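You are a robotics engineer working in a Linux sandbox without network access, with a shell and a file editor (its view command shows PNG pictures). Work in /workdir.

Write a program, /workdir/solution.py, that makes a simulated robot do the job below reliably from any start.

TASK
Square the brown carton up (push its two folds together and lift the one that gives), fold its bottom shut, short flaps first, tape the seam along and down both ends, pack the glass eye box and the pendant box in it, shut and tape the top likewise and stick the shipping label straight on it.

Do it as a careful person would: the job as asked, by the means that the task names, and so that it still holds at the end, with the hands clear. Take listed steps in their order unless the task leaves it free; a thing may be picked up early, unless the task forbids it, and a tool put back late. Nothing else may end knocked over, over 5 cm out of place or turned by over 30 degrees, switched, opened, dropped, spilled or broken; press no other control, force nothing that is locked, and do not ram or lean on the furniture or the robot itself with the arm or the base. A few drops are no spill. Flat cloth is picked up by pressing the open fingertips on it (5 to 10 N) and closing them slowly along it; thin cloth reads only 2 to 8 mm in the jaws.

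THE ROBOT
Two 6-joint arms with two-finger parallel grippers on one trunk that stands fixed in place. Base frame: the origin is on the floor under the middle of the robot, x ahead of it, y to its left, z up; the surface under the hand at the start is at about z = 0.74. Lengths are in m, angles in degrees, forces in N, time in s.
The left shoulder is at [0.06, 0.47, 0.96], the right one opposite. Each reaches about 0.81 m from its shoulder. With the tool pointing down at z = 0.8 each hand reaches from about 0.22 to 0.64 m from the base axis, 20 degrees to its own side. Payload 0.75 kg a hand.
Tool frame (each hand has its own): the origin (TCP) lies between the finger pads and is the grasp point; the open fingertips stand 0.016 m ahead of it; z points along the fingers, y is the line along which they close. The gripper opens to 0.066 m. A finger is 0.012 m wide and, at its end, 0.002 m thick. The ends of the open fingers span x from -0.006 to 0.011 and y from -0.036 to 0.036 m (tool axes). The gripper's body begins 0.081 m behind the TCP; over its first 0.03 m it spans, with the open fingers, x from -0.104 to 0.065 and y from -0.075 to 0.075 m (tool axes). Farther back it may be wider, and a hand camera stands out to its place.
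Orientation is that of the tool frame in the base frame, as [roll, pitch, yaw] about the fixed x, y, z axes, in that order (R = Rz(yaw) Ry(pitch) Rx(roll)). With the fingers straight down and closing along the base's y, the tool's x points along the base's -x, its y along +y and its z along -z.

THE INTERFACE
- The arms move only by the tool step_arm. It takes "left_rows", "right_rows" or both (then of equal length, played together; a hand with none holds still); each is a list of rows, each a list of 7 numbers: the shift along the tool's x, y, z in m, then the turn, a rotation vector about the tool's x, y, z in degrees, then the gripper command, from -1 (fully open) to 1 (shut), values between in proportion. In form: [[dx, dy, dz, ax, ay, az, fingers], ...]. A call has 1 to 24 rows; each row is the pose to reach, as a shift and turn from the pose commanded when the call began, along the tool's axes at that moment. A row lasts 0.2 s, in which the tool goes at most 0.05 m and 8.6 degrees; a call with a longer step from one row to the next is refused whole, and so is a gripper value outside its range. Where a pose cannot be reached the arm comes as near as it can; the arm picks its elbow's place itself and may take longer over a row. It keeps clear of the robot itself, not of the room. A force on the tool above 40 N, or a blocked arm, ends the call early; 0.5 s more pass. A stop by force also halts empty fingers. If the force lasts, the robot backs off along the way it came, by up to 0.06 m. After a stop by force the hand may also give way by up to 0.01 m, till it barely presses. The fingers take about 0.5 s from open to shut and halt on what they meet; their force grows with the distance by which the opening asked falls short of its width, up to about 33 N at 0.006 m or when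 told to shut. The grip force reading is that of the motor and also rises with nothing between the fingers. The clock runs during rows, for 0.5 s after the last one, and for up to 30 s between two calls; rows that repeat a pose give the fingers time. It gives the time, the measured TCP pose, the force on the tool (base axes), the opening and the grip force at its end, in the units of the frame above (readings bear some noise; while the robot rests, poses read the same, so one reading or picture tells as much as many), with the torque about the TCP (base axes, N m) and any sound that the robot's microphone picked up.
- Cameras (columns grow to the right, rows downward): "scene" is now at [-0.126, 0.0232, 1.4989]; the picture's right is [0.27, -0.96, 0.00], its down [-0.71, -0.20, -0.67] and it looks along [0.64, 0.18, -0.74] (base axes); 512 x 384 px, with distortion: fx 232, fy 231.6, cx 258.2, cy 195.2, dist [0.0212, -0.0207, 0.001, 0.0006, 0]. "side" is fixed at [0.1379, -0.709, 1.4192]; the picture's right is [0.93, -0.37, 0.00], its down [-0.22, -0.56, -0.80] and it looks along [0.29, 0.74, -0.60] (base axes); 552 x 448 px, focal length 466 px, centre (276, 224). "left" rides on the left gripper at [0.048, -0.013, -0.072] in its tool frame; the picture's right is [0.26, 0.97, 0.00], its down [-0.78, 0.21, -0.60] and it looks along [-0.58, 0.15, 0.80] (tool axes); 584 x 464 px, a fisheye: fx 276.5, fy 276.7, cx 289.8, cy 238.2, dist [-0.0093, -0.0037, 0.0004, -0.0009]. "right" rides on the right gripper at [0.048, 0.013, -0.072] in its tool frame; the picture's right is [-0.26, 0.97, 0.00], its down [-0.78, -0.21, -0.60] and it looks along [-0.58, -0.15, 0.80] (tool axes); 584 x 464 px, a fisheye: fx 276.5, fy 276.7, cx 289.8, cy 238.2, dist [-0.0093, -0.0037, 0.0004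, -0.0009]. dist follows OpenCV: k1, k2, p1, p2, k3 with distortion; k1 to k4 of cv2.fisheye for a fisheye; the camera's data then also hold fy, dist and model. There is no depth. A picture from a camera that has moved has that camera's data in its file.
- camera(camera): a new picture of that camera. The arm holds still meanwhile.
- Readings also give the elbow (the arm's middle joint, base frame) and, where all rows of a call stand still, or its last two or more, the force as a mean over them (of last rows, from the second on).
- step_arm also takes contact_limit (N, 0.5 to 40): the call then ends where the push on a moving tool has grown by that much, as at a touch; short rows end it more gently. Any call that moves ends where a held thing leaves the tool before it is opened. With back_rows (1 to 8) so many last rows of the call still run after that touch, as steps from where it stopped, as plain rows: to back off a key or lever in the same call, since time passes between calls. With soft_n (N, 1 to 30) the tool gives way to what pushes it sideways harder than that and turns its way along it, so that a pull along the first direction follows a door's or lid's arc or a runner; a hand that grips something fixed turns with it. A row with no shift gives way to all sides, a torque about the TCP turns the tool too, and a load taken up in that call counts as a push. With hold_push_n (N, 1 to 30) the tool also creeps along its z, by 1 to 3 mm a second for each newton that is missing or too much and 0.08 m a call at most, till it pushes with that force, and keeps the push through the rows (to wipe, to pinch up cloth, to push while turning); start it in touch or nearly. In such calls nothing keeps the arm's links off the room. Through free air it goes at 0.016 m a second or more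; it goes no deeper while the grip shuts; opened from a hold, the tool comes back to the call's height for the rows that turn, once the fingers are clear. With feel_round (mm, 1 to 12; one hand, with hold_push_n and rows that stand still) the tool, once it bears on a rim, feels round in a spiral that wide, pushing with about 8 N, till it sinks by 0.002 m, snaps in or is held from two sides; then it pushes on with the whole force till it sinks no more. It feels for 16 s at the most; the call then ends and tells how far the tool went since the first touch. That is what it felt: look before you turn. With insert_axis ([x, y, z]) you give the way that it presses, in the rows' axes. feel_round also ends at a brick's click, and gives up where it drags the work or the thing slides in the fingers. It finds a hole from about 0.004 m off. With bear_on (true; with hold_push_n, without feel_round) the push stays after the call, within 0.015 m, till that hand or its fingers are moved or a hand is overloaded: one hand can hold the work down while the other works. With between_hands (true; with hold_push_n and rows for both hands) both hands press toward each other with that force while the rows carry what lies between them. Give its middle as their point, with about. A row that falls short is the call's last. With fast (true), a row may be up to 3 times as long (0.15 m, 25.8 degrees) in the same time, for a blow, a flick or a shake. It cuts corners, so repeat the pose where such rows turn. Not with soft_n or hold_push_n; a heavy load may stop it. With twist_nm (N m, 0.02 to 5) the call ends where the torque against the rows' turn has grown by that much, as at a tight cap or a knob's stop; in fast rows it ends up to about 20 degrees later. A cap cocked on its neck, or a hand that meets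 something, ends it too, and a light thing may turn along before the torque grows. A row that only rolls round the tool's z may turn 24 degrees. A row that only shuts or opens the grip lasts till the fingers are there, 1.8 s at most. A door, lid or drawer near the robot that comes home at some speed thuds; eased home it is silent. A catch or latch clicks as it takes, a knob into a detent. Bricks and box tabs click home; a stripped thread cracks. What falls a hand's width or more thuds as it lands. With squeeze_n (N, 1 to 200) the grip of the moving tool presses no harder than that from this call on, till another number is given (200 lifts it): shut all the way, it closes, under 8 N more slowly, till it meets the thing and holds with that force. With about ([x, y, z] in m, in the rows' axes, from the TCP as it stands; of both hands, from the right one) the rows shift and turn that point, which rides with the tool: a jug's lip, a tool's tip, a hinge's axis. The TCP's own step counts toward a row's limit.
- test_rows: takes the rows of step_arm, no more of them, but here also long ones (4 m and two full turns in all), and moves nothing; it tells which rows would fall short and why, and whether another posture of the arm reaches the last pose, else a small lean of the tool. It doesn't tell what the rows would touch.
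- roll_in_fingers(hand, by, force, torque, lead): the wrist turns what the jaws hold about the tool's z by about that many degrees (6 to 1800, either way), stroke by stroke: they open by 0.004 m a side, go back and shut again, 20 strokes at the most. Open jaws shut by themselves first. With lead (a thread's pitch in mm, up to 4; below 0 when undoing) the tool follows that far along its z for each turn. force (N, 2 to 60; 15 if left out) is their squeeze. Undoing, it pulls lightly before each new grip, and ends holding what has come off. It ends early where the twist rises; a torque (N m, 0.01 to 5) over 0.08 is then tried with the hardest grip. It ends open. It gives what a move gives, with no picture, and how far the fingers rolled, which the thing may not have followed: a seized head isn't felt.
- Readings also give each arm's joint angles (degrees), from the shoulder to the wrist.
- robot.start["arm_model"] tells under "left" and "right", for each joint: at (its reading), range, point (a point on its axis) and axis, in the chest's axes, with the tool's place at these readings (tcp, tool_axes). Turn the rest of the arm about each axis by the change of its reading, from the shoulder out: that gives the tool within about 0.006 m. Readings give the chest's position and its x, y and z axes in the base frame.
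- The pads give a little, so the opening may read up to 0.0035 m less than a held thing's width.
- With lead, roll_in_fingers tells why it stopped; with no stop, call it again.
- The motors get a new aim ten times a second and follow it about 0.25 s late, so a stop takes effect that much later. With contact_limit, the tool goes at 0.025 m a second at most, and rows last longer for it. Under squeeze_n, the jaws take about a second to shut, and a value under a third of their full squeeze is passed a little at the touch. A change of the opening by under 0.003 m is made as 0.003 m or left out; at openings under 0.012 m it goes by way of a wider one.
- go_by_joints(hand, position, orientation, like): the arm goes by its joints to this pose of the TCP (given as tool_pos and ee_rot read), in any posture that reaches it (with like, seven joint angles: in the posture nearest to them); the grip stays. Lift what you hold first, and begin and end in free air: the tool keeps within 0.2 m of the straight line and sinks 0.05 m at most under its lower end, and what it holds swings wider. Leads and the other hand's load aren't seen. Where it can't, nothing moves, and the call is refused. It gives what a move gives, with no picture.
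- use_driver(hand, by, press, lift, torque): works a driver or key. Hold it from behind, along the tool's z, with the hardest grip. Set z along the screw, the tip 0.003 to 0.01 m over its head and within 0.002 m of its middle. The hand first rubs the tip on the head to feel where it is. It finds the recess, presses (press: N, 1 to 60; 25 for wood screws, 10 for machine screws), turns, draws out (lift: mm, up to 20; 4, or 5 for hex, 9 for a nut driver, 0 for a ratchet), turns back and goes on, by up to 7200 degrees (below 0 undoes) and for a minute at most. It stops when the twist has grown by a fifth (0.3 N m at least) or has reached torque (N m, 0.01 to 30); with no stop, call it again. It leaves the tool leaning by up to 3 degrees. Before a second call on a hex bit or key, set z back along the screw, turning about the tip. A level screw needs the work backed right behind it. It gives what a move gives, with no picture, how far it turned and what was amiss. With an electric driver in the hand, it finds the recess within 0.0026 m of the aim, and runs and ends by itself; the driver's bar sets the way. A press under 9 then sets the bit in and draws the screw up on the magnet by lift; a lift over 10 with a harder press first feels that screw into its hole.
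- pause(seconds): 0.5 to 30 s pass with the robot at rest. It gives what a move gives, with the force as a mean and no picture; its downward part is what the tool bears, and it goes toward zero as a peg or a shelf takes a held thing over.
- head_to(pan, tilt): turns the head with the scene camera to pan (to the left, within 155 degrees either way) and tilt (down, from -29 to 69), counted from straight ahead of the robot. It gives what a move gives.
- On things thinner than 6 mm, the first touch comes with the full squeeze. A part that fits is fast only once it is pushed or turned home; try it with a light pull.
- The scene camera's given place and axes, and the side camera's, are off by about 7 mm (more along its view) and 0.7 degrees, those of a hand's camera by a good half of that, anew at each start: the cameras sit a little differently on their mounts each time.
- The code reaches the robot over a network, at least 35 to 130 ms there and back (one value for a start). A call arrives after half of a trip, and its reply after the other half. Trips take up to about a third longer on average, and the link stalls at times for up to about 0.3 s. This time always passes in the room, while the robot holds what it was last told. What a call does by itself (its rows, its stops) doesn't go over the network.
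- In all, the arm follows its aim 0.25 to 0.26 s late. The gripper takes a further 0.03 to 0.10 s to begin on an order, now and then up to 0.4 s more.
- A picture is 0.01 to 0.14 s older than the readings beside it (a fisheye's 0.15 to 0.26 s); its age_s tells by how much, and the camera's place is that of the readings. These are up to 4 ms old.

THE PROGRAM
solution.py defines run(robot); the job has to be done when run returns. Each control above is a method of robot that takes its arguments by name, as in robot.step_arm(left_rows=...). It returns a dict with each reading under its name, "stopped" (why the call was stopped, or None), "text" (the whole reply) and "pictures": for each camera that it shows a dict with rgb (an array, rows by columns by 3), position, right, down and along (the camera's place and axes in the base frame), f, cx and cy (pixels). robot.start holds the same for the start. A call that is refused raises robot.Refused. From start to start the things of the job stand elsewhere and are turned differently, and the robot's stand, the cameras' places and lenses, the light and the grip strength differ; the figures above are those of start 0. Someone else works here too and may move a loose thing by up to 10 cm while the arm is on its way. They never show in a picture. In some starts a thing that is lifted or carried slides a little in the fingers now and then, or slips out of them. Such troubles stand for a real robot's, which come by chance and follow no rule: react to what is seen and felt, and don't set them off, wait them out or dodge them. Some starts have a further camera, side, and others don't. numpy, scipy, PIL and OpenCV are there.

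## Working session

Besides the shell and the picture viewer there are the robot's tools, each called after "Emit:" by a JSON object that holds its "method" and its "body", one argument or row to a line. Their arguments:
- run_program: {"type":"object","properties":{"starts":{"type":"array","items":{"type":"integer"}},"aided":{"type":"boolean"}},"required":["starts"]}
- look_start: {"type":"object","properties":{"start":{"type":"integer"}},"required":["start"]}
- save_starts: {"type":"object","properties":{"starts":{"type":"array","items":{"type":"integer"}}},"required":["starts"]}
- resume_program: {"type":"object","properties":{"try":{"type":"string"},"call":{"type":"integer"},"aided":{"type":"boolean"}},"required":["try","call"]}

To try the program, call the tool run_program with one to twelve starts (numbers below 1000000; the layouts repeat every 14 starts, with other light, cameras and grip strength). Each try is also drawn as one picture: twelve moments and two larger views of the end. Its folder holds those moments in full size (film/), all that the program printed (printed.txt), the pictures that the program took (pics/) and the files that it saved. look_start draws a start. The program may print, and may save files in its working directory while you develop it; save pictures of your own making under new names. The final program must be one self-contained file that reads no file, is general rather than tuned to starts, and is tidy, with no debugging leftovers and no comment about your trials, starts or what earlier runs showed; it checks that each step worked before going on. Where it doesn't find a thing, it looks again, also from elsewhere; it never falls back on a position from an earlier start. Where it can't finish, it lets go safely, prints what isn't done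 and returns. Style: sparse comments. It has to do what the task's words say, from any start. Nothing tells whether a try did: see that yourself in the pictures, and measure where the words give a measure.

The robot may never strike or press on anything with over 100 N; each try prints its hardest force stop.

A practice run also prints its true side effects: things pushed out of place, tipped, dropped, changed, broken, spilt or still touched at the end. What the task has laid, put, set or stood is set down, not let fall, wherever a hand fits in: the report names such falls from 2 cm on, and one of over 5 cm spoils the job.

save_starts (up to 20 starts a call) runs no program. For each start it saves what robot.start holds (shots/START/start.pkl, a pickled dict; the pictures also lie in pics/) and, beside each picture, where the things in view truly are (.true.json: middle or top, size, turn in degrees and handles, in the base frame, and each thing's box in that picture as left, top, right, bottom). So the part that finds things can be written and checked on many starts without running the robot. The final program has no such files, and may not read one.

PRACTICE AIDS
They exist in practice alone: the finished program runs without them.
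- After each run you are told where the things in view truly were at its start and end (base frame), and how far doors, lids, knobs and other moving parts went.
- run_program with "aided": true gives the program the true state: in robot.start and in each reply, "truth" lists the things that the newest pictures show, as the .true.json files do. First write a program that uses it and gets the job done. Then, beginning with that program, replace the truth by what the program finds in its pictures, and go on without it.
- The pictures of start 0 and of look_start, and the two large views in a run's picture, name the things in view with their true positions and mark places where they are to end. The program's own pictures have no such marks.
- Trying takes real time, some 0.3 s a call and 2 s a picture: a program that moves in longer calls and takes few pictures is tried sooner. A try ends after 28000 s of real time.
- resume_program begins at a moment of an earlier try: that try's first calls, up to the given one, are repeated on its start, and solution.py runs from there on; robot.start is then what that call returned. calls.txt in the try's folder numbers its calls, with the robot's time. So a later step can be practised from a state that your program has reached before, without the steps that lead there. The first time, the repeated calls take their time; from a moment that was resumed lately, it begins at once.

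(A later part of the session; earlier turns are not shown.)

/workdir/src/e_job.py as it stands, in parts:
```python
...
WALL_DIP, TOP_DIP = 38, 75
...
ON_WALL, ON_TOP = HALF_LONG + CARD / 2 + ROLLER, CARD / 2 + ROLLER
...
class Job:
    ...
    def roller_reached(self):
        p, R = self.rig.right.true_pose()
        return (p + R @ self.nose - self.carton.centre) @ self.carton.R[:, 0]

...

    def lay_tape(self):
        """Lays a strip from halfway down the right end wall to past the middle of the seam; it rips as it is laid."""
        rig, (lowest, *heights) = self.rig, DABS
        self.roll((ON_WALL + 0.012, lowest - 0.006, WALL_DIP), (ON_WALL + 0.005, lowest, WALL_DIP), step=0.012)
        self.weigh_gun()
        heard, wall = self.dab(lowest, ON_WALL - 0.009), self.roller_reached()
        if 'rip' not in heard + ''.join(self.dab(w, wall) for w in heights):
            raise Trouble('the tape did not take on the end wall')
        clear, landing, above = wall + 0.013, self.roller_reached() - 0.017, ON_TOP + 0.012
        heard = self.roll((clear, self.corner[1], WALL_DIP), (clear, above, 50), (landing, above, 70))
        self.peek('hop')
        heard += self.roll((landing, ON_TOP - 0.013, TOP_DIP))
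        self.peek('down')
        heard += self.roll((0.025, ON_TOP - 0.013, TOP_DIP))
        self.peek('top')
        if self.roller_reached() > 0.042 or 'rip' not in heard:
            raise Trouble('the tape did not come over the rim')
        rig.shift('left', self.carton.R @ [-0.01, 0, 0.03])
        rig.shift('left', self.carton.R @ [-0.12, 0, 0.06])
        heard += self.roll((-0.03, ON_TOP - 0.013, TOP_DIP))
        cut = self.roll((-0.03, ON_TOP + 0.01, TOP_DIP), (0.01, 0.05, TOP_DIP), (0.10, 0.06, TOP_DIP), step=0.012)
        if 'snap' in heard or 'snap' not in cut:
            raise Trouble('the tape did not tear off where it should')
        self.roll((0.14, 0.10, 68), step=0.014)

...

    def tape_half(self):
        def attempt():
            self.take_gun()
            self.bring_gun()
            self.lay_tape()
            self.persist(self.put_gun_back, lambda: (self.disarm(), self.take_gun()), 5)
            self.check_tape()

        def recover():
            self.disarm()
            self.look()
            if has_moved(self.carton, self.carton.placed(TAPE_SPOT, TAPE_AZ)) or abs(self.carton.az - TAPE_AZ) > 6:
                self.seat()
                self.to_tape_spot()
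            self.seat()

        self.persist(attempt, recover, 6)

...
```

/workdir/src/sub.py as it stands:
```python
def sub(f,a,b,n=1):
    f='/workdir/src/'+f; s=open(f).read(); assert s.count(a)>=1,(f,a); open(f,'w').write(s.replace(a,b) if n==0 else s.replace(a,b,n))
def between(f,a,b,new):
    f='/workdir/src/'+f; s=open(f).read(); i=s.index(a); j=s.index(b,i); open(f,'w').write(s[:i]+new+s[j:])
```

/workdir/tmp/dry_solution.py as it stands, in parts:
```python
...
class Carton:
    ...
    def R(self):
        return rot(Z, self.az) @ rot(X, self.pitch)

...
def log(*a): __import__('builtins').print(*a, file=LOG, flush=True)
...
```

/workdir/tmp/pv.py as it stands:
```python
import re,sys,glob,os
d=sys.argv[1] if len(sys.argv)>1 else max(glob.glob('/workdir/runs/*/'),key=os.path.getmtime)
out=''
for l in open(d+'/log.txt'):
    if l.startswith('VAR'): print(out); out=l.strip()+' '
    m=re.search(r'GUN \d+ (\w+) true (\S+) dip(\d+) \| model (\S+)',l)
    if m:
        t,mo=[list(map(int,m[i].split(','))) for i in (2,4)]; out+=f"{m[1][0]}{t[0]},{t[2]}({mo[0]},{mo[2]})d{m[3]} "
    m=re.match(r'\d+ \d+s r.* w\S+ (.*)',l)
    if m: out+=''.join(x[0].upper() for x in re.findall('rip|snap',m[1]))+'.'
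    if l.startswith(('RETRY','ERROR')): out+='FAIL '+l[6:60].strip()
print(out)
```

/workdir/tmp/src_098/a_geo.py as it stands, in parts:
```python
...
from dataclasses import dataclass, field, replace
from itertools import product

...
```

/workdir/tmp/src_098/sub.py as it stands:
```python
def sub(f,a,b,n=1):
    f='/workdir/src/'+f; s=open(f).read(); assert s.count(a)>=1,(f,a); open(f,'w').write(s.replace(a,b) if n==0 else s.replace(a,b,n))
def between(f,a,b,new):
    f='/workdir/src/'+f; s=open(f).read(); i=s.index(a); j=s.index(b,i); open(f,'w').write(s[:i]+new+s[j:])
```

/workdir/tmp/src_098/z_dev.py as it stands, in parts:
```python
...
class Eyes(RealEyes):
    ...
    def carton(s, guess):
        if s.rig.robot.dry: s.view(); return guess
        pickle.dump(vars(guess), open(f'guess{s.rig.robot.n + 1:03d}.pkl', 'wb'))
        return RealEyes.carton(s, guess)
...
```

Emit:
{"method": "resume_program", "body": {
  "try": "099_start10",
  "call": 188,
  "aided": true
}}

```text
start 10: the program ran to its end; ended at 668 s after 206 calls; force stops 0; side effects: carton back bottom is still touched; picture: runs/108_start10/film.png
truly, at the start (base frame, m): brown carton middle [0.446, -0.042, 0.742], turned -91.0 degrees; glass eye box middle [0.362, 0.175, 0.765], turned -86.0 degrees; brown carton inside top [0.409, -0.041, 0.836], turned -91.0 degrees; pendant box middle [0.45, 0.18, 0.76], turned -93.0 degrees; shipping label middle [0.56, 0.18, 0.815], turned -90.0 degrees; brown carton back bottom flap middle [0.353, -0.225, 0.752], turned to 0.0 degrees (shut 90.0, open 0.0); brown carton right bottom flap middle [0.357, -0.238, 0.745], turned to -0.0 degrees (shut 90.0, open 0.0); brown carton left bottom flap middle [0.36, -0.028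, 0.749], turned to 0.0 degrees (shut 90.0, open 0.0); brown carton front bottom flap middle [0.356, -0.04, 0.742], turned to 0.0 degrees (shut 90.0, open 0.0); brown carton back wall middle [0.443, -0.226, 0.752], turned to 178.0 degrees (shut 90.0, open 0.0); brown carton right wall middle [0.443, -0.239, 0.745], turned to 2.0 degrees (shut 90.0, open 0.0); brown carton left wall middle [0.446, -0.029, 0.749], turned to 2.0 degrees (shut 90.0, open 0.0); brown carton back top flap middle [0.534, -0.228, 0.752], turned to 0.0 degrees (shut 90.0, open 0.0); brown carton right top flap middle [0.529, -0.24, 0.745], turned to -0.0 degrees (shut 90.0, open 0.0); brown carton left top flap middle [0.532, -0.03, 0.749], turned to 0.0 degrees (shut 90.0, open 0.0); brown carton front top flap middle [0.536, -0.043, 0.742], turned to 0.0 degrees (shut 90.0, open 0.0)
truly, at the end (base frame, m): brown carton middle [0.323, -0.134, 0.876], turned -44.0 degrees; glass eye box middle [0.362, 0.175, 0.765], turned -86.0 degrees; brown carton inside top [0.388, -0.066, 0.914], turned -44.0 degrees; pendant box middle [0.45, 0.18, 0.76], turned -93.0 degrees; shipping label middle [0.56, 0.18, 0.815], turned -90.0 degrees; brown carton left bottom flap middle [0.346, -0.028, 0.916], turned to 89.8 degrees (shut 90.0, open 0.0); brown carton left wall middle [0.313, 0.006, 0.876], turned to 87.9 degrees (shut 90.0, open 0.0); brown carton front bottom flap middle [0.355, -0.1, 0.92], turned to 90.0 degrees (shut 90.0, open 0.0); brown carton back bottom flap middle [0.425, -0.037, 0.92], turned to 90.0 degrees (shut 90.0, open 0.0); brown carton right wall middle [0.467, -0.142, 0.876], turned to 87.9 degrees (shut 90.0, open 0.0); brown carton right bottom flap middle [0.435, -0.109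, 0.916], turned to 89.7 degrees (shut 90.0, open 0.0); brown carton back wall middle [0.458, -0.003, 0.876], turned to 92.1 degrees (shut 90.0, open 0.0); brown carton left top flap middle [0.313, 0.006, 0.79], turned to 0.0 degrees (shut 90.0, open 0.0); brown carton right top flap middle [0.467, -0.143, 0.79], turned to -0.0 degrees (shut 90.0, open 0.0); brown carton front top flap middle [0.323, -0.134, 0.786], turned to 0.5 degrees (shut 90.0, open 0.0); brown carton back top flap middle [0.457, -0.003, 0.786], turned to 1.4 degrees (shut 90.0, open 0.0)
truly, parts that move: brown carton back bottom flap turns from 90 (shut) to 0 (open) degrees: 0 at the start, -6.2 to 90.3 on the way, 90 at the end; brown carton right bottom flap turns from 90 (shut) to 0 (open) degrees: -0 at the start, -40.8 to 93.3 on the way, 89.7 at the end; brown carton left bottom flap turns from 90 (shut) to 0 (open) degrees: 0 at the start, -41.9 to 94 on the way, 89.8 at the end; brown carton front bottom flap turns from 90 (shut) to 0 (open) degrees: 0 at the start, -2.4 to 90.3 on the way, 90 at the end; brown carton back wall turns from 90 (shut) to 0 (open) degrees: 178 at the start, 45 to 178 on the way, 92.1 at the end; brown carton right wall turns from 90 (shut) to 0 (open) degrees: 2 at the start, 2 to 135 on the way, 87.9 at the end; brown carton left wall turns from 90 (shut) to 0 (open) degrees: 2 at the start, 2 to 135 on the way, 87.9 at the end; brown carton back top flap turns from 90 (shut) to 0 (open) degrees: 0 at the start, -2.1 to 4 on the way, 1.4 at the end
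```

```bash
cd /workdir; python3 tmp/pv.py | sed -E 's/\.{3,}/ /g; s/p1[12][0-9],//g'; cat > tmp/tv.sh <<'EOF'
#!/bin/bash
A=""; for d in "$@"; do V=$(grep TAPEVIEW /workdir/runs/$d/log.txt | awk '{print $3}' | tr '\n' ',' | sed 's/,$//'); [ -n "$V" ] && A="$A $d:$V"; done; python3 /workdir/tmp/wall.py $A
EOF
chmod +x tmp/tv.sh; tmp/tv.sh 107_start26 108_start10
```

```text
VAR 0  -47(112,-43)d41 .R.-45(111,-38)d42 ..-43(110,-35)d42 .R.-43(109,-32)d43 ..-37(108,-26)d43 ..-24(107,-12)d43 .R.-14(106,1)d44 .h100,22(87,26)d72 R.d99,14(90,14)d75 RR.t25,13(17,14)d74 R.S 
VAR 1  -50(111,-43)d41 ..-49(111,-40)d42 .R.-46(110,-37)d42 ..-45(109,-33)d43 .R.-39(108,-29)d42 ..-25(109,-12)d43 ..-15(107,-2)d43 .h101,22(90,25)d71 R.d93,14(84,15)d74 RR.t29,14(20,14)d74 R.S 
VAR 2  -51(110,-43)d41 ..-49(109,-40)d41 .R.-46(109,-35)d42 ..-44(108,-32)d42 .R.-38(107,-26)d42 ..-24(108,-11)d42 ..-15(107,0)d42 .h104,20(91,24)d71 R.d107,13(94,15)d75 R.t32,14(21,15)d74 R.S 
```

View /workdir/tmp/m.png

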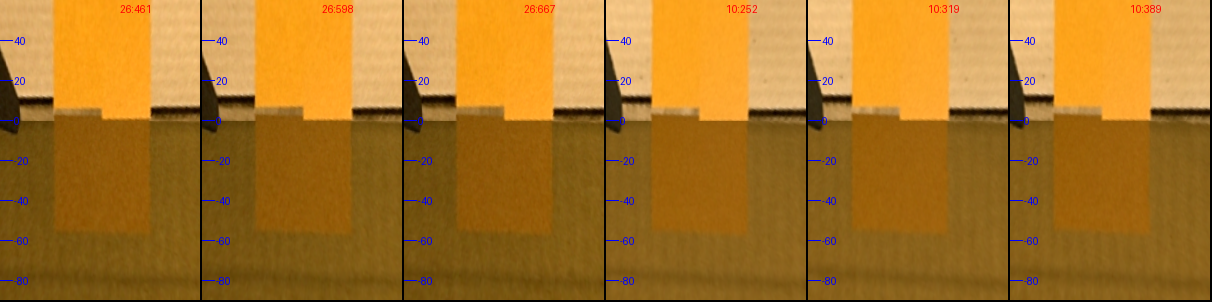

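```bash
cd /workdir; grep -h -E "GUN [0-9]+ (down|top)|q1.00" runs/106_start26/log.txt runs/107_start26/log.txt runs/108_start10/log.txt | sed -E 's/ c3[0-9]+,-[0-9]+ / /; s/GUN [0-9]+ //; s/SEE.*\| true/SEE/' | cut -c1-125
```

```text
  SEE 94,-10,50 e-4,0,-2 vs prior 5,0,7 rot 2,-2,0
  down true 93,14,13 dip75 | model 83,8,16 | cmd 86,8,11 | j1 -0.2 F4,3,4 w22.0 az-42 F90 K90 rip
  top true 30,14,13 dip75 | model 20,7,15 | cmd 23,7,11 | j1 -0.2 F3,5,5 w22.0 az-42 F90 K90 rip
  SEE 95,-9,48 e-3,1,-2 vs prior 6,1,7 rot 2,-2,0
  down true 88,21,14 dip76 | model 78,8,17 | cmd 80,8,12 | j1 -0.3 F3,4,4 w22.2 az-42 F90 K90 
  top true 30,20,14 dip76 | model 20,7,17 | cmd 22,7,12 | j1 -0.1 F2,4,5 w22.2 az-42 F90 K90 
  SEE 93,-11,50 e-3,1,-2 vs prior 5,1,9 rot 2,-2,0
  SEE 95,-8,50 e-6,-1,-1 vs prior 4,1,7 rot 2,-2,0
  down true 91,15,14 dip75 | model 81,7,16 | cmd 84,7,10 | j1 -0.3 F3,4,5 w22.2 az-42 F90 K90 
  top true 33,16,13 dip76 | model 22,7,16 | cmd 24,6,10 | j1 -0.3 F2,4,5 w22.0 az-42 F90 K90 
  SEE 95,-10,51 e-5,-1,-1 vs prior 3,1,10 rot 2,-2,0
  SEE 94,-9,51 e-7,0,-1 vs prior 4,-1,6 rot 2,-1,0
  down true 91,-19,15 dip73 | model 85,-9,14 | cmd 89,-7,11 | j1 -0.1 F2,4,3 w22.0 az-36 F89 K90 rip
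  top true 91,-20,14 dip74 | model 86,-10,13 | cmd 92,-7,11 | j1 0.3 F-1,-3,-1 w21.7 az-36 F89 K90 
  SEE 94,-7,50 e-5,4,-3 vs prior 5,3,4 rot 1,-1,1
  down true 92,16,14 dip76 | model 83,6,15 | cmd 85,7,11 | j1 -0.3 F3,4,3 w22.2 az-36 F89 K90 
  top true 33,14,13 dip76 | model 23,5,14 | cmd 26,5,11 | j1 -0.1 F2,5,3 w22.2 az-36 F89 K90 
  SEE 95,-8,49 e-5,0,-2 vs prior 5,1,7 rot 1,-2,0
  down true 97,10,14 dip76 | model 87,6,16 | cmd 87,6,11 | j1 -0.4 F3,3,5 w22.0 az-43 F89 K90 rip
  top true 32,6,14 dip75 | model 24,4,15 | cmd 26,5,11 | j1 -0.3 F3,5,4 w22.0 az-43 F89 K90 rip, rip
  SEE 95,-11,50 e-6,1,-2 vs prior 4,0,9 rot 0,-2,0
  down true 92,20,13 dip77 | model 79,8,17 | cmd 80,8,11 | j1 -0.3 F3,4,5 w22.0 az-43 F89 K90 
  top true 34,22,14 dip76 | model 23,8,17 | cmd 25,7,11 | j1 -0.2 F2,4,4 w22.0 az-43 F89 K90 
  SEE 95,-4,49 e-4,0,-2 vs prior 5,1,4 rot 1,-1,0
  down true 94,7,15 dip75 | model 84,5,16 | cmd 86,6,13 | j1 -0.3 F4,4,4 w22.0 az-42 F89 K90 rip
  top true 30,4,15 dip75 | model 21,5,15 | cmd 24,6,13 | j1 -0.1 F3,5,3 w22.0 az-42 F89 K90 rip, rip
  SEE 93,-7,46 e-6,-1,-1 vs prior 8,-2,5 rot 2,-1,0
  down true 100,11,14 dip75 | model 90,8,16 | cmd 88,8,11 | j1 -0.6 F4,4,4 w22.0 az-42 F90 K90 rip
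  top true 31,9,14 dip75 | model 21,6,16 | cmd 23,7,11 | j1 -0.3 F2,4,4 w22.0 az-42 F90 K90 rip, rip
  SEE 95,-5,49 e-7,0,-1 vs prior 4,-2,4 rot 1,-1,0
  down true 96,13,14 dip76 | model 85,8,17 | cmd 86,8,12 | j1 -0.4 F3,3,5 w22.0 az-42 F90 K90 rip
  top true 31,14,14 dip76 | model 20,7,16 | cmd 23,7,12 | j1 -0.0 F2,6,3 w22.0 az-42 F90 K90 
  SEE 94,-13,48 e-6,3,-1 vs prior 5,1,8 rot 1,-2,0
  down true 101,9,13 dip76 | model 92,6,15 | cmd 91,8,11 | j1 -0.6 F3,4,3 w21.7 az-42 F90 K90 rip
  top true 30,7,13 dip75 | model 21,5,15 | cmd 24,7,11 | j1 -0.2 F3,4,3 w21.7 az-42 F90 K90 rip, rip
  SEE 94,-10,47 e-7,0,-1 vs prior 6,0,6 rot 2,-2,0
  down true 103,9,13 dip76 | model 92,8,15 | cmd 91,8,12 | j1 -0.4 F3,4,3 w22.0 az-42 F90 K90 rip
  top true 30,8,14 dip75 | model 21,7,15 | cmd 25,8,12 | j1 -0.1 F2,5,2 w22.0 az-42 F90 K90 rip, rip
  SEE 90,-5,50 e-5,-9,-2 vs prior 4,-1,6 rot 1,0,0
  down true 99,8,14 dip75 | model 90,-3,14 | cmd 88,-3,12 | j1 -0.5 F3,5,4 w22.0 az-44 F90 K90 rip
  top true 25,7,13 dip74 | model 17,-5,14 | cmd 21,-4,12 | j1 -0.2 F2,5,2 w22.0 az-44 F90 K90 rip, rip
  SEE 95,-5,49 e-7,-10,-1 vs prior 3,-2,8 rot 0,-1,-1
  down true 93,11,14 dip74 | model 84,-2,15 | cmd 88,-3,13 | j1 -0.2 F3,5,4 w22.0 az-44 F90 K90 rip
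  top true 29,10,14 dip74 | model 20,-4,14 | cmd 23,-4,13 | j1 -0.1 F1,5,2 w22.0 az-44 F90 K90 rip, rip
  SEE 93,-5,51 e-9,-11,1 vs prior 2,-5,7 rot 1,-1,-2
  down true 107,12,13 dip75 | model 94,-1,15 | cmd 89,-2,11 | j1 -0.8 F5,5,2 w22.0 az-44 F90 K90 rip
  top true 32,10,14 dip74 | model 21,-1,15 | cmd 25,-3,11 | j1 -0.1 F3,6,2 w21.7 az-44 F90 K90 rip
```

```bash
cd /workdir/src
python3 - <<'EOF'
from sub import *
sub('e_job.py',"def lay_tape(self):","def lay_tape(self, twist):")
sub('e_job.py',"        clear, landing, above =","        self.sag[TOP_DIP] = self.sag[TOP_DIP] + twist * self.carton.R[:, 1]\n        clear, landing, above =")
sub('e_job.py',"            self.lay_tape()\n","            self.lay_tape(next(twists))\n")
sub('e_job.py',"""    def tape_half(self):
""","""    def tape_half(self):
        twists = cycle((0.008, 0.015, 0.001))  # how far the taps may turn the roller off the seam

""")
sub('a_geo.py',"from itertools import product","from itertools import cycle, product")
sub('e_job.py',"self.roller_reached() - 0.017, ON_TOP","self.roller_reached() - 0.02, ON_TOP")
EOF
cd ..; for s in 7 10; do echo == $s; grep -A200 "STEP 6" runs/099_start$s/log.txt | grep -E "SEE|RETRY|ERROR" | cut -c1-110 | awk 'NR%2==0'; done; echo == 17; grep -A300 "STEP 6" runs/099_start17/log.txt | grep -E "STEP|SEE|RETRY|ERROR" | cut -c1-130 | head -18
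```

```text
== 7
  SEE 268 s q0.96/0.92 (373,-76,877) az-80.6 sh87.3 L95 R95 F86 K87 | e-7,4,1 a0.4 TRUE sh88 L90 R90 F90 K90 t
  SEE 278 s q0.95/0.93 (369,-75,877) az-171.6 sh89.7 L95 R95 F87 K88 | e-11,3,1 a0.4 TRUE sh88 L90 R90 F90 K90
  SEE 288 s q0.96/0.93 (372,-76,877) az-220.5 sh87.1 L95 R95 F86 K87 | e-8,2,1 a1.5 TRUE sh88 L90 R90 F90 K90 
  SEE 297 s q0.97/0.92 (373,-76,877) az-220.6 sh87.0 L95 R95 F86 K85 | e-8,2,1 a1.4 TRUE sh88 L90 R90 F90 K90 
  SEE 306 s q0.98/0.92 (372,-75,877) az-220.7 sh86.9 L95 R95 F86 K83 | e-8,2,1 a1.3 TRUE sh88 L90 R90 F90 K90 
  SEE 315 s q0.98/0.91 (373,-75,877) az-220.8 sh86.8 L95 R95 F86 K83 | e-9,3,1 a1.2 TRUE sh88 L90 R90 F90 K90 
  SEE 326 s q0.98/0.93 (372,-75,877) az-220.5 sh86.8 L95 R95 F86 K82 | e-10,4,1 a0.5 TRUE sh88 L90 R90 F90 K90
== 10
  SEE 239 s q0.96/0.92 (373,-76,877) az-81.2 sh87.3 L91 R94 F84 K87 | e-4,-3,1 a-0.2 TRUE sh88 L90 R90 F90 K90
  SEE 250 s q0.98/0.95 (370,-76,877) az-172.1 sh89.2 L91 R94 F86 K88 | e-8,-4,1 a-1.1 TRUE sh88 L90 R90 F90 K9
  SEE 259 s q0.91/0.87 (369,-76,877) az-220.2 sh86.0 L91 R93 F86 K90 | STALE e-9,-3,1 a-49.2 TRUE sh88 L90 R90
  SEE 269 s q0.98/0.90 (370,-75,877) az-220.7 sh86.0 L91 R91 F88 K91 | STALE e-9,-3,1 a-49.7 TRUE sh88 L90 R90
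  SEE 279 s q0.99/0.87 (370,-75,877) az-220.8 sh86.2 L91 R90 F90 K91 | STALE e-8,-3,1 a-49.8 TRUE sh88 L90 R90
  SEE 288 s q0.98/0.87 (370,-74,877) az-221.0 sh85.9 L91 R88 F90 K91 | STALE e-8,-2,1 a-50.0 TRUE sh88 L90 R90
  SEE 298 s q0.98/0.86 (370,-74,877) az-220.9 sh86.3 L91 R87 F89 K92 | STALE e-8,-2,1 a-49.9 TRUE sh88 L90 R90
== 17
STEP 6 half_turn
  SEE 289 s q0.98/0.89 (384,-77,877) az-43.6 sh87.8 L93 R93 F84 K88 | e1,-1,1 a0.4 TRUE sh88 L90 R90 F90 K90 t90
  SEE 295 s q0.97/0.96 (376,-76,877) az-81.4 sh87.9 L93 R93 F84 K88 | e1,0,1 a-0.4 TRUE sh88 L90 R90 F90 K90 t90
  SEE 299 s q0.86/0.60 (376,-76,877) az-81.1 sh88.8 L93 R93 F84 K88 | e1,0,1 a-0.1 TRUE sh88 L90 R90 F90 K90 t90
  SEE 306 s q0.96/0.96 (373,-76,877) az-171.5 sh89.9 L93 R93 F88 K89 | e-2,-1,1 a-0.5 TRUE sh88 L90 R90 F89 K90 t90
  SEE 310 s q0.78/0.66 (374,-76,877) az-172.2 sh90.0 L93 R93 F90 K91 | e-2,-1,1 a-1.2 TRUE sh88 L90 R90 F89 K90 t90
  SEE 316 s q0.97/0.91 (373,-75,877) az-221.1 sh86.3 L93 R93 F89 K92 | STALE e-2,0,1 a-50.1 TRUE sh88 L90 R90 F89 K90 t90
  SEE 319 s q0.81/0.75 (375,-76,877) az-40.7 sh87.1 L93 R93 F87 K90 | STALE e0,-1,1 a-49.7 TRUE sh88 L90 R90 F90 K89 t90
STEP 7 tape_half
  SEE 324 r q0.85/0.54 Gun (582,-450,769) y9 | e7,-5 a-0.2
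  SEE 336 s q0.78/0.76 (374,-76,877) az-40.8 sh86.7 L93 R93 F87 K90 | STALE e-1,-1,1 a-49.8 TRUE sh88 L90 R90 F90 K90 t90
  SEE 337 s q1.00/0.61 Gun (502,-201,1096) y155 | true 20,-142,56 e24,58,-4 vs prior -1,4,16 rot 2,-3,1
RETRY the tape did not take on the end wall; trying again
  SEE 361 s q0.78/0.76 (374,-76,877) az-40.8 sh86.7 L93 R93 F87 K90 | STALE e-1,-1,1 a-49.8 TRUE sh88 L90 R90 F90 K90 t90
  SEE 363 s q0.81/0.74 (375,-76,877) az-40.8 sh87.1 L93 R93 F85 K89 | STALE e0,-1,1 a-49.8 TRUE sh88 L90 R90 F90 K90 t90
  SEE 368 r q0.87/0.52 Gun (583,-449,769) y10 | e4,1 a1.0
  SEE 379 s q0.78/0.77 (374,-76,877) az-40.7 sh87.1 L93 R93 F83 K89 | STALE e-1,-1,1 a-49.7 TRUE sh88 L90 R90 F90 K90 t90
  SEE 380 s q1.00/0.60 Gun (504,-203,1094) y155 | true 22,-144,54 e24,58,-4 vs prior 0,4,17 rot 1,-3,1
```

```bash
cd /workdir; wc -l src/*.py
```

```text
  158 src/a_geo.py
  224 src/b_rig.py
  197 src/c_things.py
  278 src/d_eyes.py
   63 src/dry.py
  869 src/e_job.py
   12 src/mk.py
    4 src/sub.py
   35 src/x1.py
    3 src/x2.py
   10 src/xh.py
  157 src/z_dev.py
 2010 total
```

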